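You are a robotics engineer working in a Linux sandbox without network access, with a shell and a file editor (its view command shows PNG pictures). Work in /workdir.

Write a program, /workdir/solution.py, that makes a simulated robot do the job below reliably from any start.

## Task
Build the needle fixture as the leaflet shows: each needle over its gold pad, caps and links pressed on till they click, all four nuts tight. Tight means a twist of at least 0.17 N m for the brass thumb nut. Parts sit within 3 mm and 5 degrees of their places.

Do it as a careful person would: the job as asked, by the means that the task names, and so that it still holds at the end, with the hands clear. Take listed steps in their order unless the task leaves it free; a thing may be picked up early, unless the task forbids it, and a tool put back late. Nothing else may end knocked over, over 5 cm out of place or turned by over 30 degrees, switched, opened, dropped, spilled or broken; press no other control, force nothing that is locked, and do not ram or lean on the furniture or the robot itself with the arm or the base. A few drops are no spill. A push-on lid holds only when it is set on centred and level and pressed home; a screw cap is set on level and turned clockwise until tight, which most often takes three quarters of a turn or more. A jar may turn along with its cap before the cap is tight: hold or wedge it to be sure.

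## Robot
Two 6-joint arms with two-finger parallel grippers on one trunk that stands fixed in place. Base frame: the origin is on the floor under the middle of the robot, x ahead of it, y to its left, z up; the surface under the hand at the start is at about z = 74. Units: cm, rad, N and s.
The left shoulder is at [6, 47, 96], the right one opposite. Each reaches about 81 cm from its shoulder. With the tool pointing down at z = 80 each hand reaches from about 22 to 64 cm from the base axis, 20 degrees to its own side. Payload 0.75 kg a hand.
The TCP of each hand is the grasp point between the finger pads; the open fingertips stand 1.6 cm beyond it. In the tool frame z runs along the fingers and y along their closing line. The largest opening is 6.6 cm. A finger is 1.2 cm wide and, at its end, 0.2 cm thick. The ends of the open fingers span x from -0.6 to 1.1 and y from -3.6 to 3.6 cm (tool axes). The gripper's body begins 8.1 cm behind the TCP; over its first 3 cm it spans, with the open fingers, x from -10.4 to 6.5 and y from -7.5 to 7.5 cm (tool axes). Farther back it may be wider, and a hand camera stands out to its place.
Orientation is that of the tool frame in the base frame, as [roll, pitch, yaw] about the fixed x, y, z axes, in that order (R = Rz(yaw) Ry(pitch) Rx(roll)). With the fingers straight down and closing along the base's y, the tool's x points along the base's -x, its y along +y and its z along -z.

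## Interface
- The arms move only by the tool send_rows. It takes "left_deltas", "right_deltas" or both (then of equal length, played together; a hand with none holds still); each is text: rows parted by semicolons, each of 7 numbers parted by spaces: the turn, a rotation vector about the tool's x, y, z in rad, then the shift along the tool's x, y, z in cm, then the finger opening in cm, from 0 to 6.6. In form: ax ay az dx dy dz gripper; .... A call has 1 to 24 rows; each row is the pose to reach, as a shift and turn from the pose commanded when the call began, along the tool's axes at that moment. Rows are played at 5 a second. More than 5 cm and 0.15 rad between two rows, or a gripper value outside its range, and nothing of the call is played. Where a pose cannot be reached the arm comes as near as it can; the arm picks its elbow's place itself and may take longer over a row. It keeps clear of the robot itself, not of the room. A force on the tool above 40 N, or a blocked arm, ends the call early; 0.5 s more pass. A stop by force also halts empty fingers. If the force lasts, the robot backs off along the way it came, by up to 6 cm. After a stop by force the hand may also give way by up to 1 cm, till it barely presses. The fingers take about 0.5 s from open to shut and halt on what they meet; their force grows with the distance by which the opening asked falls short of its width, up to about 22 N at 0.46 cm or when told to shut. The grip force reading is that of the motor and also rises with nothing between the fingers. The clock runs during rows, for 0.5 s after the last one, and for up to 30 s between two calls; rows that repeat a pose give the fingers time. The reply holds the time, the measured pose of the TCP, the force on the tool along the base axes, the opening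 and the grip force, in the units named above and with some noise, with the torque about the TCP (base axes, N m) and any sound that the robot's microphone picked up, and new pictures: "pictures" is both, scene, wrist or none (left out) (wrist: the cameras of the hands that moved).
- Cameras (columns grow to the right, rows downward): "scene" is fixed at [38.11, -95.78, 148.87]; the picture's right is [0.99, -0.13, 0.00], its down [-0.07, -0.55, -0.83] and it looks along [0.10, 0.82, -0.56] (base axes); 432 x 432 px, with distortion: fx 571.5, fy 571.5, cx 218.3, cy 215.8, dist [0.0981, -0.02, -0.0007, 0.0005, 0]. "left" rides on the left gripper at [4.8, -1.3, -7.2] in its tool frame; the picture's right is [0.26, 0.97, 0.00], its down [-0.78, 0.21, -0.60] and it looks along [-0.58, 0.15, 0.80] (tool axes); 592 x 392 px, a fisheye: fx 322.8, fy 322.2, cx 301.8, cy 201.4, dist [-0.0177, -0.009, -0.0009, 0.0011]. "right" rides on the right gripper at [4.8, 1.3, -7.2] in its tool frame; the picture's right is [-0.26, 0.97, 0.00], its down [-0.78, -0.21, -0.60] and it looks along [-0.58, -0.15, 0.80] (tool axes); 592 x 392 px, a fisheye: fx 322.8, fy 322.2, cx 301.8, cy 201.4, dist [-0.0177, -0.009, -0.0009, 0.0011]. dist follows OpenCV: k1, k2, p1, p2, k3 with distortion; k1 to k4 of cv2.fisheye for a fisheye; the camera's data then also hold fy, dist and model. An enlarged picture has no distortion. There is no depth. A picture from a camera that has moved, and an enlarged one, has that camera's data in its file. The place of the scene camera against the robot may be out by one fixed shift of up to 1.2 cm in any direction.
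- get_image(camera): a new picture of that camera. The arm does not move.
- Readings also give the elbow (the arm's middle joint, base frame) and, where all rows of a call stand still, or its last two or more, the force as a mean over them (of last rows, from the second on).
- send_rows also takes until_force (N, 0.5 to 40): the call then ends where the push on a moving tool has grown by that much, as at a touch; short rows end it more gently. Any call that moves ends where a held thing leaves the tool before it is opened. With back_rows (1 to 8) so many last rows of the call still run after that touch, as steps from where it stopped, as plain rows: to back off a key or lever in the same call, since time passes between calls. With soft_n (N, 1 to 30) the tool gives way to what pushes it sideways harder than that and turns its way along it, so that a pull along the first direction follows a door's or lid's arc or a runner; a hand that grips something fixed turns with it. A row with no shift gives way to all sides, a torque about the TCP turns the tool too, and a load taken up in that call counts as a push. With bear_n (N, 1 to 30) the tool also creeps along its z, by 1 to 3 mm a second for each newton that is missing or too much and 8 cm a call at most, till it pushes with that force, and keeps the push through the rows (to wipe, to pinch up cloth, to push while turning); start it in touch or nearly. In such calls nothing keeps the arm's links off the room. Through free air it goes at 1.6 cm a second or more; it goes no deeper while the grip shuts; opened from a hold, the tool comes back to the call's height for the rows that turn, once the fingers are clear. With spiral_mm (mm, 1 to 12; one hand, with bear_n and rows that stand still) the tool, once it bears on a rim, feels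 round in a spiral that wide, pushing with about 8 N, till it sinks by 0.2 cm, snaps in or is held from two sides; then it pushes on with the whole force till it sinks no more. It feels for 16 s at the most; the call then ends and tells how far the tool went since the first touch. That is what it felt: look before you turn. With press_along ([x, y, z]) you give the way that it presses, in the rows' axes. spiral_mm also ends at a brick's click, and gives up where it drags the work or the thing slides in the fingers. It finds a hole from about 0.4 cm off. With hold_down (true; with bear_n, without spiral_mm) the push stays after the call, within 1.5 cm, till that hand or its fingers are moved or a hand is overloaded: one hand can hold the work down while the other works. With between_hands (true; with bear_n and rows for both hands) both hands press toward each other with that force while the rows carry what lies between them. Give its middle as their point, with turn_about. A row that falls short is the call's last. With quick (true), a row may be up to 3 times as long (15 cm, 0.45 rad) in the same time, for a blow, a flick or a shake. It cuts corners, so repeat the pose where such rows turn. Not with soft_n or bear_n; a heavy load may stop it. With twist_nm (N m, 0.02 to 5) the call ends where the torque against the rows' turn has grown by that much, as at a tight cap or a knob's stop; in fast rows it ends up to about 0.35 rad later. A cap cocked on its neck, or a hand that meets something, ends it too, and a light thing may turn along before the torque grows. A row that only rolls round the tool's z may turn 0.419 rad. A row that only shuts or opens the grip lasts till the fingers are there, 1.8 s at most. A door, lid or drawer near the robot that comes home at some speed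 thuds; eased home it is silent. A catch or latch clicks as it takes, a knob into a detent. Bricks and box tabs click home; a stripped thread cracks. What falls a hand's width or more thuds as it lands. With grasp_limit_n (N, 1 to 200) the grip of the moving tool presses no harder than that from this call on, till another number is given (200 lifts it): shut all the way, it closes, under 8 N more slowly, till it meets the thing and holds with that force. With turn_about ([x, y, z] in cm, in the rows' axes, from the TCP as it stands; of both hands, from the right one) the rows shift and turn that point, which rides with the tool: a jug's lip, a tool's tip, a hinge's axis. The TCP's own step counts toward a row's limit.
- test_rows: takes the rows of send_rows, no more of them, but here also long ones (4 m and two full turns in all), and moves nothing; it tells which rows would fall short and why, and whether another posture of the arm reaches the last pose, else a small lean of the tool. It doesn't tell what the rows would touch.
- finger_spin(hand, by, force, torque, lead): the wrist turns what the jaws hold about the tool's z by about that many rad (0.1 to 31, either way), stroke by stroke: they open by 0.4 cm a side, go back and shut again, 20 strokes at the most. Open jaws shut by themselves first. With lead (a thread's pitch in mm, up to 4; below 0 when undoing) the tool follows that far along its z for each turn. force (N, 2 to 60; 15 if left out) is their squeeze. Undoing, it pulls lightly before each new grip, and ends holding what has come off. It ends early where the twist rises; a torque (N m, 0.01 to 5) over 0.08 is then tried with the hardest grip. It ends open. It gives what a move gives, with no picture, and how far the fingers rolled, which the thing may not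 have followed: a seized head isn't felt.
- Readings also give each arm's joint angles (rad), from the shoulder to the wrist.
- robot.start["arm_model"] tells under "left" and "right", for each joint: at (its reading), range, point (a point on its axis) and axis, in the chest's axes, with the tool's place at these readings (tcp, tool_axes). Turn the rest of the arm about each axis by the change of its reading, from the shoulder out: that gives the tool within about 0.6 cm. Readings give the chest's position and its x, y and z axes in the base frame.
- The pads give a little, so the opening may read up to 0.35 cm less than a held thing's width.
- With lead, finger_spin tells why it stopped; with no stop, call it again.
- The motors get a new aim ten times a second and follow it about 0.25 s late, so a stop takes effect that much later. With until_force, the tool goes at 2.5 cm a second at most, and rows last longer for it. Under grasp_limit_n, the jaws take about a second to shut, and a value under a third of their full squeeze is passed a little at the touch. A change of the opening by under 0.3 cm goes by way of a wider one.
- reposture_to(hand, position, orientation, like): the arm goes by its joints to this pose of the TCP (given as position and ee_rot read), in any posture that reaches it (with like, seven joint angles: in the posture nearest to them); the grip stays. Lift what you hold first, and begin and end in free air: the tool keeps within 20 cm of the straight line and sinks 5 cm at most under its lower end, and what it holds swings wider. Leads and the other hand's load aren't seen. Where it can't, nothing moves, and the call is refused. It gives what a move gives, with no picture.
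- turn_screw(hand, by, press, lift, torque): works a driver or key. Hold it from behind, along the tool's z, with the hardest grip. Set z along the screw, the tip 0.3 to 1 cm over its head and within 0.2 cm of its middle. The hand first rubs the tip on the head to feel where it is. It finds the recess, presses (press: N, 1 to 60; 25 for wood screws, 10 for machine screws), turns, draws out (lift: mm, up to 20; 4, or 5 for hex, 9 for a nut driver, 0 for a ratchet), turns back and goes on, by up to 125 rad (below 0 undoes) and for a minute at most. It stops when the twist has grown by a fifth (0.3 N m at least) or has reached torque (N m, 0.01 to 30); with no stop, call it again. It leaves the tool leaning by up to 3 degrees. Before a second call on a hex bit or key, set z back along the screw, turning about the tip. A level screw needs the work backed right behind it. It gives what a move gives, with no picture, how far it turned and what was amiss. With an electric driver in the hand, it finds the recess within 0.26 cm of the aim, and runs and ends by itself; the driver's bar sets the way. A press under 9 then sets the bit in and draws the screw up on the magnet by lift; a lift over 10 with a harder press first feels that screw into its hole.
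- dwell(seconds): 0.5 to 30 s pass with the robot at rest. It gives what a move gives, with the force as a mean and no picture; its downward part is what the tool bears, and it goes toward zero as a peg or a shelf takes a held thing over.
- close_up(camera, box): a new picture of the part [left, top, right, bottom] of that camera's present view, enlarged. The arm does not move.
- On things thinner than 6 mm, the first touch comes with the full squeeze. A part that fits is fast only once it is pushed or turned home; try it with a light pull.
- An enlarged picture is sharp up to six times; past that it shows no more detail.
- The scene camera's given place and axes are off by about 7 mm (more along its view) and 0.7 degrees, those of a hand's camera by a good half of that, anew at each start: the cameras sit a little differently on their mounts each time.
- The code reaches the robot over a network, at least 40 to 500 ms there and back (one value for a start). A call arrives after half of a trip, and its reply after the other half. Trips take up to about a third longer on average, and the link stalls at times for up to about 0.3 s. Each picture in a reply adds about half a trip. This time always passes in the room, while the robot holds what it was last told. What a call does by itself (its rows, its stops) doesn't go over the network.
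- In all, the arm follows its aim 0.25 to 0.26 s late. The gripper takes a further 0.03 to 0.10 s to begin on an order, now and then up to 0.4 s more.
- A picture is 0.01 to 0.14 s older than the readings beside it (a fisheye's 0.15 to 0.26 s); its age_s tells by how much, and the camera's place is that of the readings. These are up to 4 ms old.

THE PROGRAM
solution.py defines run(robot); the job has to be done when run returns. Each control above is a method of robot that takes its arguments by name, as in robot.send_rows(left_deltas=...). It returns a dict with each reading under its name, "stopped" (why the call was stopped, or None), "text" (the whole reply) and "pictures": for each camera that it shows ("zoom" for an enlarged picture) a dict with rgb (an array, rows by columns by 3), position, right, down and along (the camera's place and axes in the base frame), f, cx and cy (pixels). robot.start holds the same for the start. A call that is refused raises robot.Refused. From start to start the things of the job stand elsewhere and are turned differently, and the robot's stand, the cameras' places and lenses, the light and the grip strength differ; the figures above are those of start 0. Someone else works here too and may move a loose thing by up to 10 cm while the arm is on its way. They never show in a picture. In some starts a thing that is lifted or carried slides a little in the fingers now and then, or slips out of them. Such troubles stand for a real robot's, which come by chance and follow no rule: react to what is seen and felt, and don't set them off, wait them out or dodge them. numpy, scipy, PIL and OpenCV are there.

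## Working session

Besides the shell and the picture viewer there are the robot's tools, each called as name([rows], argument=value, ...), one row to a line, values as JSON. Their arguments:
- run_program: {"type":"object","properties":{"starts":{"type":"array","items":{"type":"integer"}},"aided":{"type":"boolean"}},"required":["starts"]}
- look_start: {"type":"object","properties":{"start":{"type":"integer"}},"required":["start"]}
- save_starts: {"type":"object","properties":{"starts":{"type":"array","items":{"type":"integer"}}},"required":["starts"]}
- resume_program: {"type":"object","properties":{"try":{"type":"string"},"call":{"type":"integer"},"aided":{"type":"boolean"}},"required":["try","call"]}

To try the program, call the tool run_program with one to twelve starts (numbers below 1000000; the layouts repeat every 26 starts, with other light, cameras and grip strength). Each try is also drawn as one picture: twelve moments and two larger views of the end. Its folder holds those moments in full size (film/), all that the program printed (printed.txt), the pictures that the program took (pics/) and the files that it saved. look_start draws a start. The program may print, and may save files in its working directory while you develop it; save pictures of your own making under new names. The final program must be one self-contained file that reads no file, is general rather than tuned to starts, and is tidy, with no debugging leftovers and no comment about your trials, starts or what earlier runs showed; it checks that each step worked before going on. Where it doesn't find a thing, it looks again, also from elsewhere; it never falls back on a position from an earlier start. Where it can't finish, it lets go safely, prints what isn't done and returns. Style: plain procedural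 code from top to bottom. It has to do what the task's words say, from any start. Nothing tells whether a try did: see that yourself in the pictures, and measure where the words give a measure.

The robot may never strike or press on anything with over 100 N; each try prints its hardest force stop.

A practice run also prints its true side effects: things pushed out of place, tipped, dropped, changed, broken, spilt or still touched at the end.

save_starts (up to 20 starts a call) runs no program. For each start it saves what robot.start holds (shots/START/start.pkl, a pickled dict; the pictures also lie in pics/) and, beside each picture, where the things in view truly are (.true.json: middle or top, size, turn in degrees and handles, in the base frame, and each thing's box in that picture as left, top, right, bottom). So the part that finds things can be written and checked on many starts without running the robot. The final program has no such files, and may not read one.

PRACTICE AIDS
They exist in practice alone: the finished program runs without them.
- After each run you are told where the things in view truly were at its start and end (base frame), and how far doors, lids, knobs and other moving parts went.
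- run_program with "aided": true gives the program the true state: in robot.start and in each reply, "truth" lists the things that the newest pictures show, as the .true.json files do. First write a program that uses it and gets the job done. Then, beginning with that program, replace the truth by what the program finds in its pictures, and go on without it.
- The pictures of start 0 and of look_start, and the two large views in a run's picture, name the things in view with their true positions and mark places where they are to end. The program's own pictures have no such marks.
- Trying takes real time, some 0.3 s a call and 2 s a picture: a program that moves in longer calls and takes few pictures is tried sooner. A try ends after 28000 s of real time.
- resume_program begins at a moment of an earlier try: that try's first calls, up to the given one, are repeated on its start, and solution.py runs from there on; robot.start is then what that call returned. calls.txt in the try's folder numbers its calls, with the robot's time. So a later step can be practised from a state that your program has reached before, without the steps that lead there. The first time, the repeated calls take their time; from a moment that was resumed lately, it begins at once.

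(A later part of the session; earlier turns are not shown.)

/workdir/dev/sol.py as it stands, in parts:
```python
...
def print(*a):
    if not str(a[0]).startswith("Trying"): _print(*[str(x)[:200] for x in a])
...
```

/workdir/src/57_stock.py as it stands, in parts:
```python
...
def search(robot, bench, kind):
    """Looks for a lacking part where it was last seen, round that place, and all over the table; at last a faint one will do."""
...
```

```bash
cd /workdir; cat dev/hook.py dev/ed.py dev/off.py dev/s1.py; ls runs | tail -5; ls runs/022*
```

```text
import resource, pickle, time, traceback, copy
np.set_printoptions(precision=2, suppress=True, linewidth=250)
LOG = []
TAG = [""]
TIMES = {}
NOTES = []
BENCH = []
SPY = []
SNAP = {}
T0 = time.time()
class Spy:
    def __init__(self, robot):
        self._r = robot; self.start = robot.start; self.Refused = robot.Refused; self.last = robot.start; self.calls = 0
    def __getattr__(self, name):
        f = getattr(self._r, name)
        def g(**k):
            if time.time() - T0 > LIMIT[0]: raise TimeoutError("time")
            t = time.time(); r = f(**k); self.last = r; self.calls += 1
            e = TIMES.setdefault(name, [0, 0.0]); e[0] += 1; e[1] += time.time() - t
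            for l in r["text"].split("\n"):
                if l.startswith("heard"): note("   ", l)
            return r
        return g
LIMIT = [7000]
def note(*a):
    NOTES.append("%4d %4d " % (SPY[0].calls if SPY else 0, time.time() - T0) + " ".join(str(x) for x in a))
SENT = []
_send = send
def send(robot, arm, steps, grips, **o):
    aim = arm["aim"] @ step_frame(np.array(steps[-1], float)); r = _send(robot, arm, steps, grips, **o); s = arm["side"]
    SENT.append(dict(call=robot.calls, side=s, tag=TAG[0], q=arm["q"], cmd=read_joints(arm, aim, arm["q"]), tip=true_tip(arm), w=arm["width"], stopped=r,
                     F=np.r_[arm["reply"][s + "_contact_force"], arm["reply"][s + "_moment"]]))
    return r
_print = print
def print(*a):
    if not str(a[0]).startswith("Trying"): _print(*[str(x)[:200] for x in a])
_look = look
def look(robot, arm, *a, **k):
    view = _look(robot, arm, *a, **k)
    rec = {x: y for x, y in view.items() if x not in ("smooth", "rgb", "clear")}
    rec.update(jpg=cv2.imencode(".jpg", view["rgb"][:, :, ::-1], [cv2.IMWRITE_JPEG_QUALITY, 93])[1], side=arm["side"], tag=TAG[0], n=len(LOG),
               truth=robot.last.get("truth"), call=robot.calls, held=copy.deepcopy(arm["held"]), plate=np.array(BENCH[0].get("plate", np.eye(4))))
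    view["n"] = len(LOG)
    LOG.append(rec)
    return view
_look_down = look_down
def look_down(robot, arm, target, turn=0.0):
    view = _look_down(robot, arm, target, turn)
    if view is not None: LOG[-1]["target"] = target
    return view
NAME={'board nest':'nest','red test board':'board','steel pillar':'pillar','white retaining cap':'cap','brass thumb nut':'nut'}
def kind_of(n): return NAME.get(n,n.replace('needle ','').replace('supply ',''))
def truth_of(robot, kind):
    th = robot.last.get("truth") or []
    b = [t for t in th if t["name"] == "fixture base"]
    if not b: return ""
    P = inv(flat_frame(b[0]["centre"][0], b[0]["centre"][1], 75.1, np.radians(b[0]["yaw"] + 90)))
    out = [apply(P, t["centre"]).round(2) for t in th if kind_of(t["name"]) == kind]
    return "truth " + " ".join(str(c) for c in out if abs(c[0]) < 9 and abs(c[1]) < 11)
def st(arm):
    r = arm["reply"]; s = arm["side"]
    return "w %.2f F %s Mz %.2f %s" % (arm["width"], np.array(r[s + "_contact_force"]).round(0), r[s + "_moment"][2], (r["stopped"] or "")[:60])
def plain(bench):
    return copy.deepcopy(dict(bench, arms=[{k: v for k, v in a.items() if k != "reply"} for a in bench["arms"]]))
import zlib
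def checkpoint(bench):
    if SPY: SNAP[SPY[0].calls] = zlib.compress(pickle.dumps(plain(bench)), 3)
def snapshot(bench):
    SNAP["ready"] = plain(bench)
_run = run
def run(robot):
    robot = Spy(robot); SPY.append(robot)
    try:
        _run(robot)
    except Exception:
        note("CRASH", traceback.format_exc()); print("CRASH", traceback.format_exc()[-400:])
    print("troubles", sum("TROUBLE" in n for n in NOTES), "cpu", round(time.process_time()), "wall", round(time.time() - T0), "MB", resource.getrusage(0).ru_maxrss // 1024)
    open("notes.txt", "w").write("\n".join(NOTES) + "\n")
    pickle.dump(dict(views=LOG, bench=plain(BENCH[0]), snap=SNAP, sent=SENT, truth=robot.start.get("truth")), open("log.pkl", "wb"))
def sub(f, a, b, n=1):
    p='/workdir/src/'+f; s=open(p).read()
    assert s.count(a)>=1, (f,a)
    assert n!=1 or s.count(a)==1, (f,a,s.count(a))
    open(p,'w').write(s.replace(a,b))
def fn(f, name, text):
    import re
    p='/workdir/src/'+f; s=open(p).read()
    m=re.search(r'^(@cache\n)?def %s\(.*?(?=\n\n\n|\Z)' % name, s, re.S|re.M)
    assert m, name
    new=text.strip('\n')
    end=m.end()
    if not new: s=s[:m.start()].rstrip('\n')+('\n\n\n' if not s[:m.start()].rstrip('\n').split('\n')[-1].startswith('# --') else '\n\n')+s[end:].lstrip('\n')
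    else: s=s[:m.start()]+new+s[end:]
    open(p,'w').write(s.rstrip('\n')+'\n')
import sys, pickle, time, glob, json
sys.path.insert(0,'/workdir/dev')
import os
os.environ["OPENBLAS_NUM_THREADS"]="1"
from sol import *
cv2.setNumThreads(1)
from vis import show, plot, scatter
np.set_printoptions(precision=3, suppress=True, linewidth=170)
def load(run):
    d=pickle.load(open(glob.glob('/workdir/runs/%s*/log.pkl'%run)[0] if not run.endswith('.pkl') and not glob.glob('/workdir/runs/%s/log.pkl'%run) else '/workdir/runs/%s/log.pkl'%run,'rb'))
    for v in d['views']:
        v['rgb']=cv2.imdecode(v['jpg'],1)[:,:,::-1].copy()
        v['clear']=clear_of_fingers(v)
        if run.startswith('013'): v['frame']=raised(v['frame'],0.1)
    return d
def sm(v):
    if 'smooth' not in v: v['smooth']=cv2.GaussianBlur(v['rgb'].astype(np.float32),(0,0),0.8)
    return v
def dots_on(v,P,col=(255,0,255),im=None,r=1):
    im=v['rgb'].copy() if im is None else im
    for u in project(v,np.asarray(P)[:,:3]):
        if abs(u).max()<5000: cv2.circle(im,(int(u[0]*16),int(u[1]*16)),int(r*16),col,-1,cv2.LINE_AA,4)
    return im
def label(im,t):
    im=im.copy(); cv2.putText(im,str(t),(3,14),0,0.5,(0,0,0),3); cv2.putText(im,str(t),(3,14),0,0.5,(255,255,0),1); return im
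from off import *
# usage: s1.py size cols run:n,n,n run:tag ...
size,cols=int(sys.argv[1]),int(sys.argv[2]); ims=[]
for arg in sys.argv[3:]:
    run,sel=arg.split(':')[:2]; raw=arg.count(':')>1
    d=pickle.load(open('/workdir/runs/%s/log.pkl'%run.replace('/','_start'),'rb'))
    for v in d['views']:
        if (sel[0].isdigit() and str(v['n']) in sel.split(',')) or (not sel[0].isdigit() and sel in v['tag']):
            v['rgb']=cv2.imdecode(v['jpg'],1)[:,:,::-1].copy(); im=v['rgb']
            if 'fit' in v:
                k,T=v['fit']
                if raw:
                    c=cut_out(dict(v,clear=np.ones(im.shape[:2],np.float32)),apply(T,middle_of(SHAPES[k])),radius_of(SHAPES[k])+float(arg.split(':')[2]),size/2/(radius_of(SHAPES[k])+float(arg.split(':')[2])))
                    c['rgb']=c['rgb'].clip(0,255).astype(np.uint8); v=dict(v,**c); v.pop('model',0); v.pop('fy',0)
                im=dots_on(v,edges_from(SHAPES[k],T,v['frame'][:3,3]),r=1.0)
            ims.append(label(cv2.resize(im,(size,size*im.shape[0]//im.shape[1]),interpolation=cv2.INTER_AREA),'%s %d %s'%(run,v['n'],v['tag'])))
show(ims,cols)
022_start17
022_start2
022_start6
022_start7
022_start8
runs/022_start10:
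calls.txt
film
film.png
log.pkl
notes.txt
pics
printed.txt
solution.py

runs/022_start11:
calls.txt
film
film.png
log.pkl
notes.txt
pics
printed.txt
solution.py

runs/022_start14:
calls.txt
film
film.png
log.pkl
notes.txt
pics
printed.txt
solution.py

runs/022_start17:
calls.txt
film
film.png
log.pkl
notes.txt
pics
printed.txt
solution.py

runs/022_start2:
calls.txt
film
film.png
log.pkl
notes.txt
pics
printed.txt
solution.py

runs/022_start6:
calls.txt
film
film.png
log.pkl
notes.txt
pics
printed.txt
solution.py

runs/022_start7:
calls.txt
film
film.png
log.pkl
notes.txt
pics
printed.txt
solution.py

runs/022_start8:
calls.txt
film
film.png
log.pkl
notes.txt
pics
printed.txt
solution.py
```

```bash
cd /workdir; cat src/45_start.py; grep -n "take black link" runs/022_start6/notes.txt runs/022_start17/notes.txt
```

```text
# ---------------------------------------------------------------- getting about

def heading_to(arm, point):
    offset = np.asarray(point)[:2] - arm["points"][1, :2]
    return np.arctan2(offset[1], offset[0])


def reach_to(arm, point):
    return np.linalg.norm(np.asarray(point)[:2] - arm["points"][1, :2])


def viewpoint(arm, target, distance, ahead, lean=0.0, turn=0.0, roll=0.0):
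    """The fingertips' frame from which the camera sees target so far off, at an angle ahead of the fingers."""
    hand = hand_frame((0, 0, 0), heading_to(arm, target) + turn, lean) @ frame(R=rot([roll, 0, 0]))
    camera = inv(arm["tip"])[:3, 3]
    way = np.array([-np.sin(ahead), -camera[1] / 10, np.cos(ahead)])
    return shifted(hand, target - hand[:3, :3] @ (camera + distance * way))


def straight_path(arm, q, tip):
    """Joint angles along the straight line from where q puts the fingertips to the frame tip."""
    start, path = true_tip(arm, q), []
    step = frame_step(inv(start) @ tip)
    count = int(max(np.linalg.norm(step[:3]) / 2.5, np.linalg.norm(step[3:]) / 0.2)) + 1
    for t in np.linspace(0, 1, count + 1)[1:]:
        q = joints_for(arm, blend(start, tip, t), q)
        if margin_of(arm, q) < -0.25:
            raise RuntimeError("out of the %s arm's reach" % arm["side"])
        path.append(q)
    return path


def glide(robot, arm, tip, stride=2.5, grip=None):
    follow(robot, arm, straight_path(arm, arm["q"], tip), stride, grip)


def lifted(tip):
    return raised(tip, max(0.0, CARRY - tip[2, 3]))


def move_over(robot, arm, tip, grip=None):
    """Goes up, across and down to tip."""
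    path = straight_path(arm, arm["q"], lifted(true_tip(arm)))
    if arm["adrift"]:
        follow(robot, arm, path)
        take_command(robot, arm, arm["q"])
        path = [arm["q"]]
    ends = [path[-1], joints_for(arm, lifted(tip))]
    if ends[1] is None:
        raise RuntimeError("out of the %s arm's reach" % arm["side"])
    for t in np.linspace(0, 1, int(np.abs(ends[1] - ends[0]).max() / 0.5) + 2)[1:-1]:
        q = ends[0] + t * (ends[1] - ends[0])
        higher = joints_for(arm, lifted(true_tip(arm, q)), q)
        path.append(higher if margin_of(arm, higher) > 0 else q)
    follow(robot, arm, path + [ends[1]] + straight_path(arm, ends[1], tip), 4.0, grip)


def home_of(arm):
    place = np.array([28, 38 * arm["sign"], 98])
    return hand_frame(place, heading_to(arm, place))


def send_home(robot, arms):
    for arm in arms:
        if np.linalg.norm((true_tip(arm) - home_of(arm))[:3, 3]) > 5:
            move_over(robot, arm, home_of(arm))
            arm["adrift"] = True


def call_on(robot, bench, arm):
    """Gets the other arm out of this one's way."""
    send_home(robot, [other for other in bench["arms"] if other is not arm])
    return arm


def nearest_arm(bench, point):
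    return min(bench["arms"], key=lambda arm: reach_to(arm, point))


def view_from(robot, arm, target, distance, ahead, lean=0.0, turn=0.0, roll=0.0):
    """Takes the camera to a viewpoint, leaning further if it is out of reach."""
    for more in np.radians([0, 8, 16, 24, 32, 40, 48]):
        tip = viewpoint(arm, target, distance, ahead, lean + more, turn, roll)
        tip = lifted(tip)
        if margin_of(arm, joints_for(arm, tip)) > 0.02:
            move_over(robot, arm, tip, OPEN)
            return True
    return False


# ---------------------------------------------------------------- finding the base, and each arm's errors

def start_view(robot, arm):
    picture = robot.start["pictures"][arm["side"]]
    return new_view(picture, arm, picture_frame(picture))


def add_sight(bench, arm, view, rough=False):
    sight = sight_plate(view, bench["plate"], rough)
    if sight is not None:
        arm["sights"].append(dict(sight, plate=bench["plate"]))
    return sight


def locate_base(robot, bench, arm, guess):
    """Finds the base near guess by its colour and then by its dots."""
    for distance, lean, turn in ((36, 0.0, 0.0), (32, 0.3, -0.4), (40, 0.2, 0.4)):
        if not view_from(robot, arm, guess, distance, 0.55, lean, turn):
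            continue
        plate = find_plate([look(robot, arm)])
        if plate is None:
            continue
        guess = plate[:3, 3]
        view = look(robot, arm, plate_corners(plate))
        for turn in np.radians([0, 15, -15, 180, 90, -90]):
            sight = sight_plate(view, plate @ frame(R=rot_z(turn)), rough=True)
            if sight is not None:
                seen = view["frame"] @ inv(sight["frame"])
                bench["plate"] = flat_frame(seen[0, 3], seen[1, 3], PLATE_TOP, yaw_of(seen))
                arm["sights"].append(dict(sight, plate=bench["plate"]))
                refit(bench, arm, True)
                return True
    return False


def calibrate(robot, bench, arm, move_plate, count):
    """Looks at the base from several sides and fits the arm's errors to what is seen; gives the views that counted."""
    views = []
    for pose in CALIBRATION_VIEWS:
        if len(views) < count and view_from(robot, arm, bench["plate"][:3, 3], *pose):
            view = look(robot, arm, plate_corners(bench["plate"], -1.0))
            if add_sight(bench, arm, view, rough=len(arm["sights"]) < 3) or add_sight(bench, arm, view, rough=True):
                views.append(view)
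                refit(bench, arm, move_plate)
    return views


def look_down(robot, arm, target, turn=0.0):
    """A wide picture of the table round target, or None if the arm can't get over it."""
    target = np.r_[target[:2], TABLE]
    if not view_from(robot, arm, target, 34, 0.33, 0.0, turn):
        return None
    return dict(look(robot, arm, [target], least=140), target=target)
runs/022_start6/notes.txt:267: 417 1578 take black link left [32.9 14.1 75.5] lean 0 x 0.0 w 1.08 span 1.08 cost 0.0
runs/022_start6/notes.txt:275: 431 1615 take black link right [39.   4.  75.5] lean 9 x 0.0 w 1.08 span 1.08 cost 0.0
runs/022_start17/notes.txt:214: 242 1110 take black link right [ 39.3 -28.8  75.5] lean 0 x 0.0 w 1.08 span 1.08 cost 0.0
runs/022_start17/notes.txt:306: 372 1503 take black link right [ 39.3 -33.1  75.5] lean 0 x 0.0 w 1.08 span 1.08 cost 0.0
runs/022_start17/notes.txt:333: 407 1612 take black link right [ 32.7 -26.   74.5] lean 47 x 0.0 w 2.98 span 2.98 cost 6.0
runs/022_start17/notes.txt:339: 413 1631 take black link right [ 32.7 -26.   74.5] lean 38 x 0.0 w 2.98 span 2.98 cost 6.0
runs/022_start17/notes.txt:347: 427 1665 take black link right [ 33.1 -31.3  75.5] lean 0 x 0.0 w 1.08 span 1.08 cost 0.0
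```

```bash
cd /workdir; cat > dev/k1.py <<'EOF'
import re,glob,sys
# all in-hand measurements by kind
import numpy as np
rows={}
for f in sorted(glob.glob('/workdir/runs/02[02]_start*/notes.txt')):
    kind=None
    for l in open(f):
        m=re.search(r' take (.*?) (left|right) ',l)
        if m: kind=m.group(1); first=True
        m=re.search(r'in hand #(\d+) \[(.*?)\] w ([\d.]+) \[(.*?)\]',l)
        if m:
            rows.setdefault(kind,[]).append((f.split('/')[-2],int(m.group(1)),first,np.array(m.group(2).split(),float),np.array(m.group(4).split(),float))); first=False
np.set_printoptions(precision=2,suppress=True,linewidth=200)
for k in sys.argv[1:]:
    print(k)
    for r in rows[k]: print(' ',r[0][2:],r[1],'*' if r[2] else ' ',r[3],r[4])
EOF
python3 dev/k1.py "black link" "red link" | cut -c1-120
```

```text
black link
  0_start0 75 * [0.55 0.49 0.48 0.48] [0.01 0.12 0.   0.   0.1  0.  ]
  0_start0 77 * [0.49 0.51 0.5  0.68] [ 0.18  0.    0.63 -0.   -3.7  -0.  ]
  0_start0 78   [0.7  0.65 0.64 0.53] [ 0.18  0.01  0.63 -0.   -3.7  -0.  ]
  0_start0 79   [0.73 0.69 0.68 0.57] [ 0.18  0.    0.63 -0.   -3.7  -0.  ]
  0_start1 107 * [0.63 0.54 0.53 0.48] [ 0.05  0.02 -0.02  0.    0.    0.  ]
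  0_start1 109 * [0.52 0.57 0.56 0.59] [-0.   -0.08  0.27  0.    3.8   0.  ]
  0_start1 110   [0.46 0.42 0.41 0.45] [-0.01 -0.07  0.27  0.    3.8   0.  ]
  0_start13 50 * [0.6  0.64 0.63 0.64] [-0.04 -0.01  0.18  0.   -0.2   0.  ]
  0_start13 81 * [0.48 0.54 0.41 0.54] [0.  0.  0.3 0.  0.1 0. ]
  0_start13 82   [0.53 0.43 0.42 0.32] [ 0.  -0.   0.3  0.   0.1  0. ]
  0_start3 79 * [0.66 0.74 0.73 0.69] [-0.09  0.04  0.23  0.    0.1   0.  ]
  0_start3 81 * [0.55 0.52 0.51 0.67] [ 0.16  0.01 -0.22  0.   -2.5   0.  ]
  0_start3 82   [0.61 0.57 0.57 0.54] [ 0.17  0.   -0.22  0.   -2.5   0.  ]
  0_start4 90 * [0.61 0.65 0.64 0.6 ] [-0.09  0.05  0.34  0.   -0.    0.  ]
  0_start4 92 * [0.63 0.28 0.5  0.44] [-0.26  0.05  0.06  0.   -0.4   0.  ]
  0_start4 93   [0.55 0.28 0.51 0.53] [-0.26  0.06  0.06  0.   -0.4   0.  ]
  0_start4 94   [0.57 0.49 0.49 0.51] [-0.27  0.06  0.06  0.   -0.4   0.  ]
  0_start4 95   [0.55 0.5  0.49 0.49] [-0.28  0.05  0.06  0.   -0.4   0.  ]
  0_start5 86 * [0.67 0.75 0.74 0.7 ] [0.04 0.05 0.29 0.   0.1  0.  ]
  0_start5 88 * [0.65 0.7  0.69 0.65] [-0.25  0.    0.15  0.   -0.1   0.  ]
  0_start5 89   [0.75 0.7  0.69 0.64] [-0.26  0.02  0.15  0.   -0.1   0.  ]
  0_start5 90   [0.74 0.7  0.69 0.66] [-0.26  0.03  0.15  0.   -0.1   0.  ]
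  0_start9 80 * [0.53 0.72 0.71 0.72] [-0.12  0.02  0.5   0.    0.1   0.  ]
  0_start9 82 * [0.43 0.55 0.54 0.51] [ 0.07 -0.02  0.45  0.    0.1   0.  ]
  0_start9 83   [0.45 0.31 0.3  0.42] [0.07 0.   0.45 0.   0.1  0.  ]
  2_start10 50 * [0.68 0.73 0.71 0.68] [-0.09 -0.01  0.19  0.    0.3   0.  ]
  2_start10 77 * [0.51 0.61 0.6  0.47] [-0.05 -0.01  0.31  0.    0.1   0.  ]
  2_start10 78   [0.59 0.54 0.53 0.56] [-0.06 -0.    0.31  0.    0.1   0.  ]
  2_start11 78 * [0.68 0.72 0.71 0.67] [-0.16  0.04  0.22  0.   -0.1   0.  ]
  2_start11 80 * [0.45 0.6  0.58 0.71] [-0.03  0.    0.08  0.    3.6   0.  ]
  2_start11 81   [0.52 0.48 0.47 0.42] [-0.03  0.01  0.08  0.    3.6   0.  ]
  2_start11 82   [0.68 0.63 0.62 0.6 ] [-0.03  0.01  0.08  0.    3.6   0.  ]
  2_start14 78 * [0.63 0.69 0.69 0.66] [-0.47  0.11  0.73  0.   -0.   -0.  ]
  2_start14 80 * [0.46 0.59 0.58 0.56] [-0.32 -0.01  0.33  0.   -0.    0.  ]
  2_start14 81   [0.62 0.6  0.58 0.6 ] [-0.33 -0.    0.33  0.   -0.    0.  ]
  2_start17 89 * [0.72 0.68 0.58 0.7 ] [-0.1   0.04  0.11  0.    0.1   0.  ]
  2_start17 111 * [0.55 0.55 0.56 0.45] [-0.37 -0.12  1.19  0.    0.1   0.  ]
  2_start17 112   [0.59 0.5  0.47 0.37] [-0.37 -0.12  1.19  0.    0.1   0.  ]
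  2_start17 121 * [0.64 0.72 0.71 0.65] [-0.22 -0.12  1.   -0.   -0.3   0.  ]
  2_start17 123 * [0.56 0.22 0.52 0.49] [0.   0.03 0.08 0.   0.2  0.  ]
  2_start17 124   [0.59 0.53 0.53 0.58] [0.02 0.02 0.08 0.   0.2  0.  ]
  2_start17 125   [0.53 0.51 0.43 0.55] [-0.04 -0.02  0.32  0.   -1.4   0.  ]
  2_start2 78 * [0.73 0.76 0.63 0.63] [ 0.05 -0.02  0.43 -0.    0.6   0.  ]
  2_start2 80 * [0.46 0.61 0.6  0.57] [-0.19 -0.01  0.25  0.   -0.1   0.  ]
  2_start2 81   [0.61 0.56 0.55 0.53] [-0.19 -0.01  0.25  0.   -0.1   0.  ]
  2_start6 90 * [0.77 0.72 0.72 0.7 ] [-0.09 -0.02  0.12  0.   -0.    0.  ]
  2_start6 92 * [0.44 0.5  0.49 0.37] [-0.15 -0.11  1.12  0.    0.2   0.  ]
  2_start6 93   [0.52 0.24 0.14 0.25] [-0.15 -0.12  1.12  0.    0.2   0.  ]
  2_start7 89 * [0.5  0.35 0.34 0.45] [ 0.15 -0.12 -0.    0.    0.1   0.  ]
  2_start7 90   [0.56 0.53 0.52 0.38] [ 0.13 -0.12 -0.    0.    0.1   0.  ]
  2_start7 91   [0.57 0.45 0.09 0.37] [ 0.13 -0.12 -0.    0.    0.1   0.  ]
  2_start8 83 * [0.45 0.53 0.52 0.59] [-0.09  0.05  0.46  0.   -3.9   0.  ]
  2_start8 85 * [0.54 0.41 0.38 0.61] [-0.2  -0.01  0.53  0.    3.6   0.  ]
  2_start8 86   [0.63 0.57 0.57 0.59] [-0.21  0.    0.53  0.    3.6   0.  ]
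red link
  0_start0 72 * [0.57 0.58 0.57 0.53] [-0.17  0.11  0.51 -0.   -0.1   0.  ]
  0_start0 73   [0.59 0.53 0.52 0.4 ] [-0.17  0.12  0.51 -0.   -0.1   0.  ]
  0_start1 102 * [0.55 0.62 0.61 0.59] [-0.01  0.02  0.17  0.   -0.    0.  ]
  0_start1 103   [0.69 0.66 0.65 0.58] [-0.02  0.02  0.17  0.   -0.    0.  ]
  0_start1 104   [0.66 0.61 0.6  0.59] [ 0.01  0.01  0.17  0.   -0.    0.  ]
  0_start1 105   [0.72 0.66 0.65 0.7 ] [-0.    0.02  0.17  0.   -0.    0.  ]
  0_start12 79 * [0.69 0.86 0.85 0.81] [ 0.35  0.03  0.76  0.    0.7  -0.  ]
  0_start12 81 * [0.52 0.62 0.61 0.63] [-0.1  -0.    0.28  0.   -2.3   0.  ]
  0_start12 82   [0.7  0.66 0.65 0.63] [-0.1  -0.    0.28  0.   -2.3   0.  ]
  0_start12 83   [0.69 0.64 0.63 0.61] [-0.1  -0.    0.28  0.   -2.3   0.  ]
  0_start13 78 * [0.41 0.59 0.58 0.54] [-0.15  0.03  0.32  0.   -0.5   0.  ]
  0_start13 79   [0.7  0.63 0.62 0.59] [-0.15  0.04  0.32  0.   -0.5   0.  ]
  0_start3 75 * [0.5  0.53 0.53 0.65] [ 0.16  0.05  0.11  0.   -2.3   0.  ]
  0_start3 76   [0.51 0.56 0.57 0.53] [ 0.14  0.03  0.14  0.   -2.3   0.  ]
  0_start3 77   [0.61 0.55 0.54 0.44] [ 0.14  0.03  0.14  0.   -2.3   0.  ]
  0_start4 82 * [0.47 0.56 0.55 0.53] [-0.13  0.12  0.43 -0.   -0.   -0.  ]
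  0_start4 84 * [0.54 0.66 0.65 0.63] [-0.37  0.12  0.78  0.   -0.3   0.  ]
  0_start4 86 * [0.68 0.39 0.26 0.52] [ 0.17  0.06 -0.38  0.    0.    0.  ]
  0_start4 87   [0.58 0.53 0.3  0.53] [ 0.18  0.05 -0.38  0.    0.    0.  ]
  0_start4 88   [0.61 0.56 0.46 0.56] [ 0.17  0.05 -0.38  0.    0.    0.  ]
  0_start5 79 * [0.62 0.56 0.55 0.34] [ 0.01  0.05  0.05  0.   -0.1  -0.  ]
  0_start5 80   [0.61 0.6  0.59 0.57] [ 0.01  0.05  0.05  0.   -0.1  -0.  ]
  0_start5 81   [0.61 0.57 0.56 0.55] [ 0.01  0.05  0.05  0.   -0.1  -0.  ]
  0_start9 76 * [0.31 0.59 0.58 0.54] [-0.04  0.02  0.61  0.   -0.2   0.  ]
  0_start9 77   [0.62 0.57 0.57 0.52] [-0.04  0.03  0.61  0.   -0.2   0.  ]
  0_start9 78   [0.54 0.47 0.57 0.52] [-0.02  0.04  0.57  0.   -0.2   0.  ]
  2_start10 74 * [0.48 0.5  0.5  0.54] [-0.29  0.06  0.33  0.    2.5   0.  ]
  2_start10 75   [0.68 0.64 0.62 0.6 ] [-0.27  0.07  0.33  0.    2.5   0.  ]
  2_start11 75 * [0.47 0.56 0.55 0.62] [-0.23 -0.03  0.13  0.    4.    0.  ]
  2_start11 76   [0.66 0.61 0.6  0.6 ] [-0.24 -0.04  0.13  0.    4.    0.  ]
  2_start14 73 * [0.44 0.38 0.37 0.44] [-0.13  0.07  0.05 -0.    0.    0.  ]
  2_start14 75 * [0.6  0.69 0.68 0.63] [-0.14 -0.03  0.06  0.   -0.2   0.  ]
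  2_start14 76   [0.68 0.63 0.62 0.51] [-0.14 -0.04  0.06  0.   -0.2   0.  ]
  2_start17 105 * [0.46 0.52 0.51 0.47] [-0.16  0.12  1.05  0.    0.    0.  ]
  2_start17 107 * [0.65 0.54 0.38 0.57] [-0.04  0.03 -0.04  0.   -0.2   0.  ]
  2_start17 108   [0.61 0.54 0.53 0.59] [-0.03  0.03 -0.04  0.   -0.2   0.  ]
  2_start17 109   [0.58 0.54 0.52 0.55] [-0.03  0.03 -0.04  0.   -0.2   0.  ]
  2_start2 75 * [0.64 0.69 0.67 0.65] [-0.08 -0.03  0.09  0.    0.    0.  ]
  2_start2 76   [0.69 0.63 0.63 0.65] [-0.08 -0.02  0.09  0.    0.    0.  ]
  2_start6 87 * [0.49 0.56 0.55 0.17] [-0.14  0.01  0.24  0.    0.   -0.  ]
  2_start6 88   [0.63 0.58 0.57 0.33] [-0.14  0.02  0.24  0.    0.   -0.  ]
  2_start7 84 * [0.53 0.55 0.52 0.39] [-0.27  0.03  0.11  0.    0.2  -0.  ]
  2_start7 85   [0.58 0.53 0.52 0.43] [-0.26  0.07  0.11  0.    0.2  -0.  ]
  2_start7 86   [0.66 0.61 0.6  0.52] [-0.25  0.06  0.11  0.    0.2  -0.  ]
  2_start7 87   [0.65 0.62 0.59 0.59] [-0.25  0.06  0.11  0.    0.2  -0.  ]
  2_start8 79 * [0.44 0.58 0.57 0.39] [0.02 0.02 0.26 0.   0.3  0.  ]
  2_start8 80   [0.63 0.6  0.52 0.4 ] [0.03 0.03 0.26 0.   0.3  0.  ]
  2_start8 81   [0.64 0.6  0.59 0.25] [0.03 0.04 0.26 0.   0.3  0.  ]
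```

```bash
cd /workdir; cat > dev/k2.py <<'EOF'
import re,glob,sys
import numpy as np
np.set_printoptions(precision=2,suppress=True,linewidth=200)
for want in sys.argv[1:]:
  print(want)
  for f in sorted(glob.glob('/workdir/runs/02[02]_start*/notes.txt')):
    kind=None; L=open(f).read().split('\n')
    for i,l in enumerate(L):
        m=re.search(r' take (.*?) (left|right) .*lean (\d+)',l)
        if m: kind=m.group(1); side=m.group(2); lean=m.group(3); hand=None; last=None; ag=None
        m=re.search(r'at grip \[(.*?)\]',l)
        if m: ag=np.array(m.group(1).split(),float)
        m=re.search(r'in hand #(\d+) \[(.*?)\] w ([\d.]+) \[(.*?)\]',l)
        if m: hand=np.array(m.group(4).split(),float); n=m.group(1)
        m=re.search(r'(press \d+|sink to -0.05|sink to -0.20|wiggled) \[(.*?)\]',l)
        if m: last=(m.group(1),np.array(m.group(2).split(),float))
        if 'FITTED' in l and kind and want in kind and want in l: print(f.split('/')[-2][2:].ljust(10),kind[:5],side[0],lean.rjust(2),n.rjust(3),'grip z %.2f'%ag[2],'hand',hand[[0,1,2,4]],last[0],last[1],l.split()[-1])
EOF
python3 dev/k2.py link cap
```

```text
link
0_start0   red l l  9  73 grip z 0.05 hand [-0.17  0.12  0.51 -0.1 ] press 14 [ 0.14  0.06 -0.4 ] link
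0_start0   black r  9  79 grip z 0.14 hand [ 0.18  0.    0.63 -3.7 ] press 23 [ 0.02  0.11 -0.18] link
0_start1   red l l  0 105 grip z -0.00 hand [-0.    0.02  0.17 -0.  ] press 19 [-0.03  0.12 -0.46] link
0_start1   black r  9 110 grip z 0.18 hand [-0.01 -0.07  0.27  3.8 ] press 27 [-0.01  0.06 -0.16] link
0_start12  red l r  0  83 grip z 0.03 hand [-0.1  -0.    0.28 -2.3 ] press 19 [ 0.06  0.01 -0.07] link
0_start13  red l l  0  79 grip z 0.10 hand [-0.15  0.04  0.32 -0.5 ] press 19 [ 0.01 -0.01 -0.18] link
0_start13  black r  9  82 grip z -0.01 hand [ 0.  -0.   0.3  0.1] press 19 [ 0.01 -0.07 -0.05] link
0_start3   red l l 17  77 grip z 0.11 hand [ 0.14  0.03  0.14 -2.3 ] press 14 [ 0.01  0.08 -0.05] link
0_start3   black r  0  82 grip z -0.41 hand [ 0.17  0.   -0.22 -2.5 ] press 19 [ 0.02  0.05 -0.13] link
0_start4   red l r  0  88 grip z -0.36 hand [ 0.17  0.05 -0.38  0.  ] press 19 [-0.07 -0.02  0.08] link
0_start4   black r  0  95 grip z -0.10 hand [-0.28  0.05  0.06 -0.4 ] press 19 [-0.06 -0.02  0.15] link
0_start5   red l r  9  81 grip z 0.03 hand [ 0.01  0.05  0.05 -0.1 ] press 19 [ 0.06 -0.04 -0.01] link
0_start5   black r  0  90 grip z -0.03 hand [-0.26  0.03  0.15 -0.1 ] press 23 [-0.    0.06 -0.23] link
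0_start9   red l l  9  78 grip z 0.06 hand [-0.02  0.04  0.57 -0.2 ] press 14 [ 0.01 -0.   -0.09] link
0_start9   black r  9  83 grip z 0.13 hand [0.07 0.   0.45 0.1 ] press 19 [ 0.    0.07 -0.13] link
2_start10  red l l 17  75 grip z 0.06 hand [-0.27  0.07  0.33  2.5 ] press 19 [ 0.01 -0.1  -0.1 ] True
2_start10  black r  0  78 grip z 0.09 hand [-0.06 -0.    0.31  0.1 ] press 19 [ 0.01 -0.01 -0.07] True
2_start11  red l r  0  76 grip z -0.10 hand [-0.24 -0.04  0.13  4.  ] press 23 [ 0.05  0.05 -0.11] True
2_start11  black r  9  82 grip z -0.12 hand [-0.03  0.01  0.08  3.6 ] press 19 [-0.04  0.03 -0.  ] True
2_start14  red l r  0  76 grip z -0.21 hand [-0.14 -0.04  0.06 -0.2 ] press 19 [-0.01  0.04 -0.16] True
2_start14  black r  0  81 grip z 0.13 hand [-0.33 -0.    0.33 -0.  ] press 23 [ 0.01  0.03 -0.21] True
2_start17  red l r  0 109 grip z -0.03 hand [-0.03  0.03 -0.04 -0.2 ] press 14 [-0.06 -0.06  0.1 ] True
2_start17  black r  0 125 grip z 0.08 hand [-0.04 -0.02  0.32 -1.4 ] press 19 [ 0.02  0.01 -0.12] True
2_start2   red l r  0  76 grip z -0.04 hand [-0.08 -0.02  0.09  0.  ] press 19 [ 0.03  0.08 -0.16] True
2_start2   black r  0  81 grip z -0.03 hand [-0.19 -0.01  0.25 -0.1 ] press 19 [ 0.01  0.02 -0.18] True
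2_start6   red l l  9  88 grip z 0.03 hand [-0.14  0.02  0.24  0.  ] press 14 [-0.01  0.06 -0.17] True
2_start7   red l l  9  87 grip z 0.02 hand [-0.25  0.06  0.11  0.2 ] press 14 [-0.05  0.18 -0.15] True
2_start7   black r 17  91 grip z -0.02 hand [ 0.13 -0.12 -0.    0.1 ] press 19 [ 0.05 -0.11  0.14] True
2_start8   red l l  9  81 grip z 0.04 hand [0.03 0.04 0.26 0.3 ] press 14 [ 0.03  0.13 -0.09] True
2_start8   black r  9  86 grip z 0.15 hand [-0.21  0.    0.53  3.6 ] press 23 [ 0.02 -0.02  0.04] True
cap
0_start0   cap r  0  66 grip z -0.16 hand [-0.02  0.   -0.15 -0.  ] press 14 [ 0.01  0.01 -0.01] cap
0_start0   cap r  0  70 grip z -0.09 hand [-0.08  0.01 -0.09 -0.  ] press 14 [0.02 0.   0.01] cap
0_start1   cap l  9  95 grip z 0.04 hand [-0.06  0.02  0.01 -0.2 ] press 14 [ 0.01  0.08 -0.03] cap
0_start1   cap l 26 100 grip z 0.04 hand [ 0.06  0.03 -0.02  0.1 ] press 8 [-0.02  0.08 -0.02] cap
0_start12  cap r  0  70 grip z 0.09 hand [0.16 0.   0.07 0.2 ] press 14 [ 0.02 -0.03  0.03] cap
0_start12  cap r  0  73 grip z -0.06 hand [ 0.12  0.01 -0.07 -0.  ] press 14 [ 0.   -0.06  0.  ] cap
0_start13  cap r  0  73 grip z 0.12 hand [ 0.12 -0.01  0.13 -0.3 ] press 14 [ 0.02 -0.03  0.  ] cap
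0_start13  cap r 17  76 grip z -0.00 hand [-0.11  0.01 -0.01  0.1 ] press 14 [-0.01 -0.06 -0.01] cap
0_start3   cap r  0  70 grip z 0.07 hand [ 0.15 -0.    0.06 -0.2 ] press 8 [-0.05 -0.04  0.07] cap
0_start3   cap r  0  73 grip z 0.04 hand [0.14 0.01 0.05 0.  ] press 14 [ 0.05  0.03 -0.01] cap
0_start4   cap r  0  76 grip z -0.14 hand [ 0.    0.01 -0.14 -0.1 ] press 14 [-0.06 -0.03 -0.28] cap
0_start4   cap r  0  80 grip z 0.05 hand [ 0.01  0.03  0.05 -0.2 ] press 14 [-0.01 -0.02  0.05] cap
0_start5   cap r  9  73 grip z -0.05 hand [ 0.06  0.02 -0.18 -0.  ] press 8 [-0.02 -0.    0.04] cap
0_start5   cap r  0  77 grip z 0.14 hand [ 0.05  0.02  0.12 -0.4 ] press 8 [-0.09 -0.07  0.05] cap
0_start9   cap l 17  69 grip z 0.01 hand [ 0.    0.03  0.   -0.2 ] press 14 [ 0.03 -0.03 -0.02] cap
0_start9   cap r  9  74 grip z -0.14 hand [-0.08  0.   -0.06 -0.1 ] press 14 [ 0.   -0.05  0.04] cap
2_start10  cap r  0  69 grip z -0.18 hand [ 0.   -0.01 -0.17 -0.2 ] press 8 [-0.01 -0.03 -0.02] True
2_start10  cap r  9  72 grip z 0.09 hand [ 0.05 -0.01  0.08 -0.1 ] press 14 [ 0.03 -0.01 -0.02] True
2_start11  cap r  0  69 grip z -0.10 hand [ 0.03  0.   -0.1   0.  ] press 8 [-0.05 -0.03  0.05] True
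2_start11  cap r  9  73 grip z 0.09 hand [ 0.03 -0.01  0.06  0.3 ] press 14 [-0.   -0.05 -0.06] True
2_start14  cap r  0  68 grip z -0.05 hand [-0.13 -0.   -0.03 -0.1 ] press 14 [ 0.01 -0.04 -0.01] True
2_start14  cap r 17  71 grip z -0.18 hand [ 0.04 -0.   -0.21  0.  ] press 14 [ 0.01  0.01 -0.03] True
2_start17  cap r  0 100 grip z -0.08 hand [-0.04 -0.   -0.03 -0.  ] press 14 [-0.01 -0.06 -0.01] True
2_start17  cap r  0 103 grip z 0.08 hand [0.05 0.   0.07 0.1 ] press 14 [-0.01 -0.01  0.01] True
2_start2   cap r  9  67 grip z 0.11 hand [ 0.22 -0.01  0.21  0.2 ] press 14 [-0.04  0.03 -0.06] True
2_start2   cap r  9  73 grip z 0.17 hand [-0.06 -0.    0.17  0.  ] press 14 [0.   0.   0.01] True
2_start6   cap l 17  82 grip z 0.03 hand [-0.08  0.02 -0.1  -0.1 ] press 14 [ 0.03 -0.02  0.01] True
2_start6   cap l 26  85 grip z 0.06 hand [-0.26  0.03 -0.02 -0.3 ] press 8 [ 0.03 -0.01  0.03] True
2_start7   cap r  0  78 grip z 0.13 hand [ 0.16 -0.01  0.11  0.1 ] press 14 [-0.06 -0.    0.02] True
2_start7   cap r  9  82 grip z -0.12 hand [ 0.02  0.   -0.12  0.  ] press 14 [-0.01  0.   -0.  ] True
2_start8   cap r  0  74 grip z 0.10 hand [0.34 0.01 0.03 6.1 ] press 14 [-0.03 -0.04  0.02] True
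2_start8   cap r  0  77 grip z -0.02 hand [ 0.16  0.   -0.19  0.1 ] press 14 [-0.01 -0.04  0.03] True
```

```bash
cd /workdir; python3 dev/s1.py 400 4 022/11:75,76,80,82:0.6 022/6:90,92:0.6 022/17:111,105:0.6 022/2:75,80:0.6 022/8:85:0.6 022/7:89:0.6; python3 dev/k1.py pillar | awk '{ if ($0 ~ /\*/) print }' | cut -c1-100 | head -80
```

```text
  0_start0 55 * [0.64 0.66 0.65 0.63] [-0.17  0.04 -0.08 -0.   -0.2  -0.  ]
  0_start0 57 * [0.69 0.7  0.69 0.68] [ 0.1   0.04 -0.18  0.    0.3  -0.  ]
  0_start0 81 * [0.67 0.69 0.68 0.67] [ 0.21  0.04 -0.14 -0.    0.2   0.  ]
  0_start0 90 * [0.79 0.71 0.71 0.75] [0.09 0.01 0.03 0.   0.2  0.  ]
  0_start0 94 * [0.63 0.62 0.61 0.69] [-0.1  -0.04  0.26  0.    2.5   0.  ]
  0_start0 98 * [0.68 0.64 0.63 0.64] [ 0.16  0.02  0.02 -0.    0.3  -0.  ]
  0_start0 103 * [0.71 0.69 0.68 0.69] [-0.13 -0.01 -0.19 -0.   -0.4  -0.  ]
  0_start1 64 * [0.68 0.64 0.63 0.67] [ 0.17 -0.06 -0.06  0.    0.   -0.  ]
  0_start1 69 * [0.77 0.72 0.71 0.71] [ 0.1  -0.05  0.01  0.   -0.   -0.  ]
  0_start1 71 * [0.59 0.68 0.67 0.64] [ 0.05 -0.03 -0.37  0.   -0.2  -0.  ]
  0_start1 112 * [0.81 0.78 0.77 0.82] [ 0.05 -0.06  0.08  0.    3.4   0.  ]
  0_start1 116 * [0.65 0.65 0.64 0.67] [-0.25 -0.08  0.24  0.    3.1   0.  ]
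  0_start1 120 * [0.68 0.55 0.53 0.63] [ 0.04 -0.05  0.12 -0.   -0.6   0.  ]
  0_start1 124 * [0.82 0.78 0.77 0.76] [-0.12 -0.07  0.23  0.    0.   -0.  ]
  0_start12 61 * [0.72 0.71 0.72 0.66] [-0.02 -0.   -0.07 -0.    0.   -0.  ]
  0_start13 60 * [0.55 0.65 0.64 0.61] [ 0.17  0.04 -0.29  0.   -0.2   0.  ]
  0_start13 62 * [0.56 0.55 0.53 0.56] [ 0.16  0.07 -0.35 -0.    1.1   0.  ]
  0_start13 64 * [0.57 0.65 0.64 0.61] [ 0.15  0.05 -0.28  0.    0.1   0.  ]
  0_start13 84 * [0.7  0.63 0.62 0.67] [-0.06 -0.    0.06 -0.    0.   -0.  ]
  0_start13 88 * [0.61 0.59 0.65 0.63] [ 0.15  0.03 -0.11  0.    0.    0.  ]
  0_start13 94 * [0.61 0.54 0.52 0.58] [ 0.1  -0.02 -0.06  0.    0.2   0.  ]
  0_start13 98 * [0.64 0.58 0.57 0.48] [-0.01 -0.    0.29 -0.   -0.2  -0.  ]
  0_start3 59 * [0.65 0.7  0.69 0.66] [ 0.16  0.04 -0.16  0.   -0.2  -0.  ]
  0_start3 61 * [0.54 0.59 0.58 0.56] [ 0.14  0.03 -0.24 -0.   -0.    0.  ]
  0_start3 84 * [0.83 0.78 0.77 0.82] [ 0.19  0.01 -0.01 -0.   -0.2  -0.  ]
  0_start3 88 * [0.59 0.66 0.65 0.62] [ 0.21  0.04 -0.21  0.    0.2   0.  ]
  0_start3 97 * [0.73 0.68 0.67 0.66] [ 0.07  0.01  0.07  0.   -0.1   0.  ]
  0_start3 102 * [0.61 0.63 0.62 0.58] [ 0.21  0.01 -0.26 -0.    0.1  -0.  ]
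  0_start4 61 * [0.75 0.72 0.71 0.72] [ 0.05  0.02 -0.05  0.    0.1   0.  ]
  0_start4 97 * [0.84 0.79 0.78 0.77] [-0.04  0.01  0.02  0.   -0.    0.  ]
  0_start4 102 * [0.8  0.73 0.72 0.73] [-0.02  0.    0.02 -0.   -0.    0.  ]
  0_start4 107 * [0.71 0.69 0.66 0.73] [-0.45 -0.06  0.51  0.    1.3   0.  ]
  0_start4 111 * [0.54 0.69 0.68 0.64] [ 0.32  0.09 -0.52  0.    0.3  -0.  ]
  0_start5 54 * [0.55 0.74 0.73 0.7 ] [ 0.08  0.07 -0.28  0.    0.1  -0.  ]
  0_start5 56 * [0.77 0.71 0.7  0.73] [-0.04  0.02 -0.04 -0.   -0.1   0.  ]
  0_start5 92 * [0.81 0.79 0.78 0.81] [-0.12  0.01  0.13  0.    2.9   0.  ]
  0_start5 96 * [0.82 0.8  0.78 0.79] [0.16 0.01 0.07 0.   0.2  0.  ]
  0_start5 100 * [0.62 0.57 0.55 0.62] [-0.28  0.01  0.18  0.   -0.4  -0.  ]
  0_start5 106 * [0.74 0.71 0.7  0.68] [ 0.04  0.02  0.11 -0.   -0.3  -0.  ]
  0_start9 85 * [0.71 0.72 0.71 0.75] [-0.01  0.02 -0.12 -0.    2.8   0.  ]
  0_start9 94 * [0.81 0.73 0.72 0.77] [-0.24 -0.01  0.01  0.   -0.2  -0.  ]
  0_start9 98 * [0.8  0.8  0.79 0.78] [0.28 0.01 0.11 0.   0.2  0.  ]
  0_start9 102 * [0.61 0.67 0.66 0.69] [ 0.27  0.02  0.3  -0.    3.6  -0.  ]
  0_start9 104 * [0.63 0.57 0.62 0.58] [-0.02 -0.01  0.07  0.   -0.1  -0.  ]
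  0_start9 110 * [0.72 0.69 0.68 0.68] [ 0.12 -0.01  0.04  0.   -0.    0.  ]
  2_start10 60 * [0.57 0.71 0.7  0.67] [ 0.12  0.04 -0.21  0.   -0.    0.  ]
  2_start10 80 * [0.84 0.77 0.76 0.74] [ 0.05 -0.    0.14  0.    0.2   0.  ]
  2_start10 85 * [0.78 0.72 0.72 0.73] [-0.13 -0.   -0.04 -0.    0.    0.  ]
  2_start10 89 * [0.79 0.75 0.74 0.75] [-0.   -0.    0.01  0.    0.1  -0.  ]
  2_start10 93 * [0.66 0.64 0.63 0.68] [ 0.1  -0.    0.05 -0.    2.4   0.  ]
  2_start10 102 * [0.55 0.47 0.48 0.55] [-0.06 -0.02  0.05  0.   -0.1   0.  ]
  2_start11 58 * [0.61 0.76 0.75 0.72] [-0.04  0.05 -0.29  0.   -0.2  -0.  ]
  2_start11 60 * [0.46 0.63 0.62 0.59] [ 0.02  0.03 -0.22 -0.   -0.2  -0.  ]
  2_start11 84 * [0.68 0.69 0.68 0.68] [ 0.08  0.03 -0.2   0.    0.1  -0.  ]
  2_start11 90 * [0.67 0.67 0.66 0.61] [ 0.09  0.    0.05 -0.   -0.2  -0.  ]
  2_start11 95 * [0.62 0.63 0.68 0.64] [ 0.08  0.04 -0.3   0.   -0.1  -0.  ]
  2_start11 103 * [0.53 0.71 0.7  0.68] [ 0.12  0.03 -0.17 -0.   -0.3   0.  ]
  2_start11 105 * [0.65 0.59 0.58 0.67] [-0.3  -0.04  0.33  0.    2.6   0.  ]
  2_start14 57 * [0.6  0.57 0.55 0.51] [-0.08  0.03 -0.21  0.   -0.2   0.  ]
  2_start14 59 * [0.55 0.67 0.66 0.64] [ 0.02  0.03 -0.31 -0.    0.1  -0.  ]
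  2_start14 83 * [0.89 0.81 0.8  0.81] [-0.16 -0.    0.09 -0.    0.1  -0.  ]
  2_start14 87 * [0.61 0.63 0.62 0.61] [ 0.22  0.04 -0.1  -0.    0.2  -0.  ]
  2_start14 91 * [0.75 0.72 0.71 0.68] [-0.28 -0.01  0.11  0.   -0.    0.  ]
  2_start14 95 * [0.78 0.82 0.81 0.72] [-0.06  0.03 -0.13 -0.    0.2   0.  ]
  2_start14 97 * [0.63 0.61 0.6  0.53] [-0.14  0.02  0.02 -0.   -0.   -0.  ]
  2_start17 91 * [0.74 0.73 0.72 0.73] [-0.16 -0.02  0.01  0.   -0.1   0.  ]
  2_start17 127 * [0.82 0.74 0.73 0.77] [ 0.16 -0.   -0.04  0.   -0.1   0.  ]
  2_start17 131 * [0.83 0.8  0.78 0.78] [ 0.14  0.01  0.01 -0.    0.1  -0.  ]
  2_start17 135 * [0.72 0.65 0.64 0.66] [ 0.2  -0.    0.08  0.    0.2  -0.  ]
  2_start17 143 * [0.59 0.57 0.56 0.52] [-0.17 -0.02  0.28 -0.   -0.3  -0.  ]
  2_start2 57 * [0.6  0.65 0.64 0.62] [ 0.02  0.02 -0.13  0.   -0.2   0.  ]
  2_start2 83 * [0.74 0.71 0.69 0.73] [-0.03  0.   -0.02  0.    0.2  -0.  ]
  2_start2 87 * [0.64 0.77 0.76 0.73] [ 0.08  0.03 -0.19 -0.    0.2  -0.  ]
  2_start2 91 * [0.82 0.78 0.77 0.73] [-0.02  0.02 -0.14  0.    0.3   0.  ]
  2_start2 93 * [0.68 0.69 0.69 0.7 ] [-0.13 -0.04  0.21  0.    2.6   0.  ]
  2_start6 68 * [0.61 0.67 0.66 0.65] [ 0.21  0.04 -0.43 -0.    0.1   0.  ]
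  2_start6 70 * [0.66 0.66 0.65 0.65] [ 0.08  0.    0.08 -0.    0.3  -0.  ]
  2_start6 72 * [0.6  0.66 0.65 0.67] [ 0.13  0.02 -0.1  -0.    1.6  -0.  ]
  2_start7 69 * [0.75 0.72 0.71 0.69] [ 0.03 -0.01  0.09  0.    0.2   0.  ]
  2_start7 93 * [0.81 0.75 0.74 0.81] [-0.    0.    0.02 -0.    2.9   0.  ]
```

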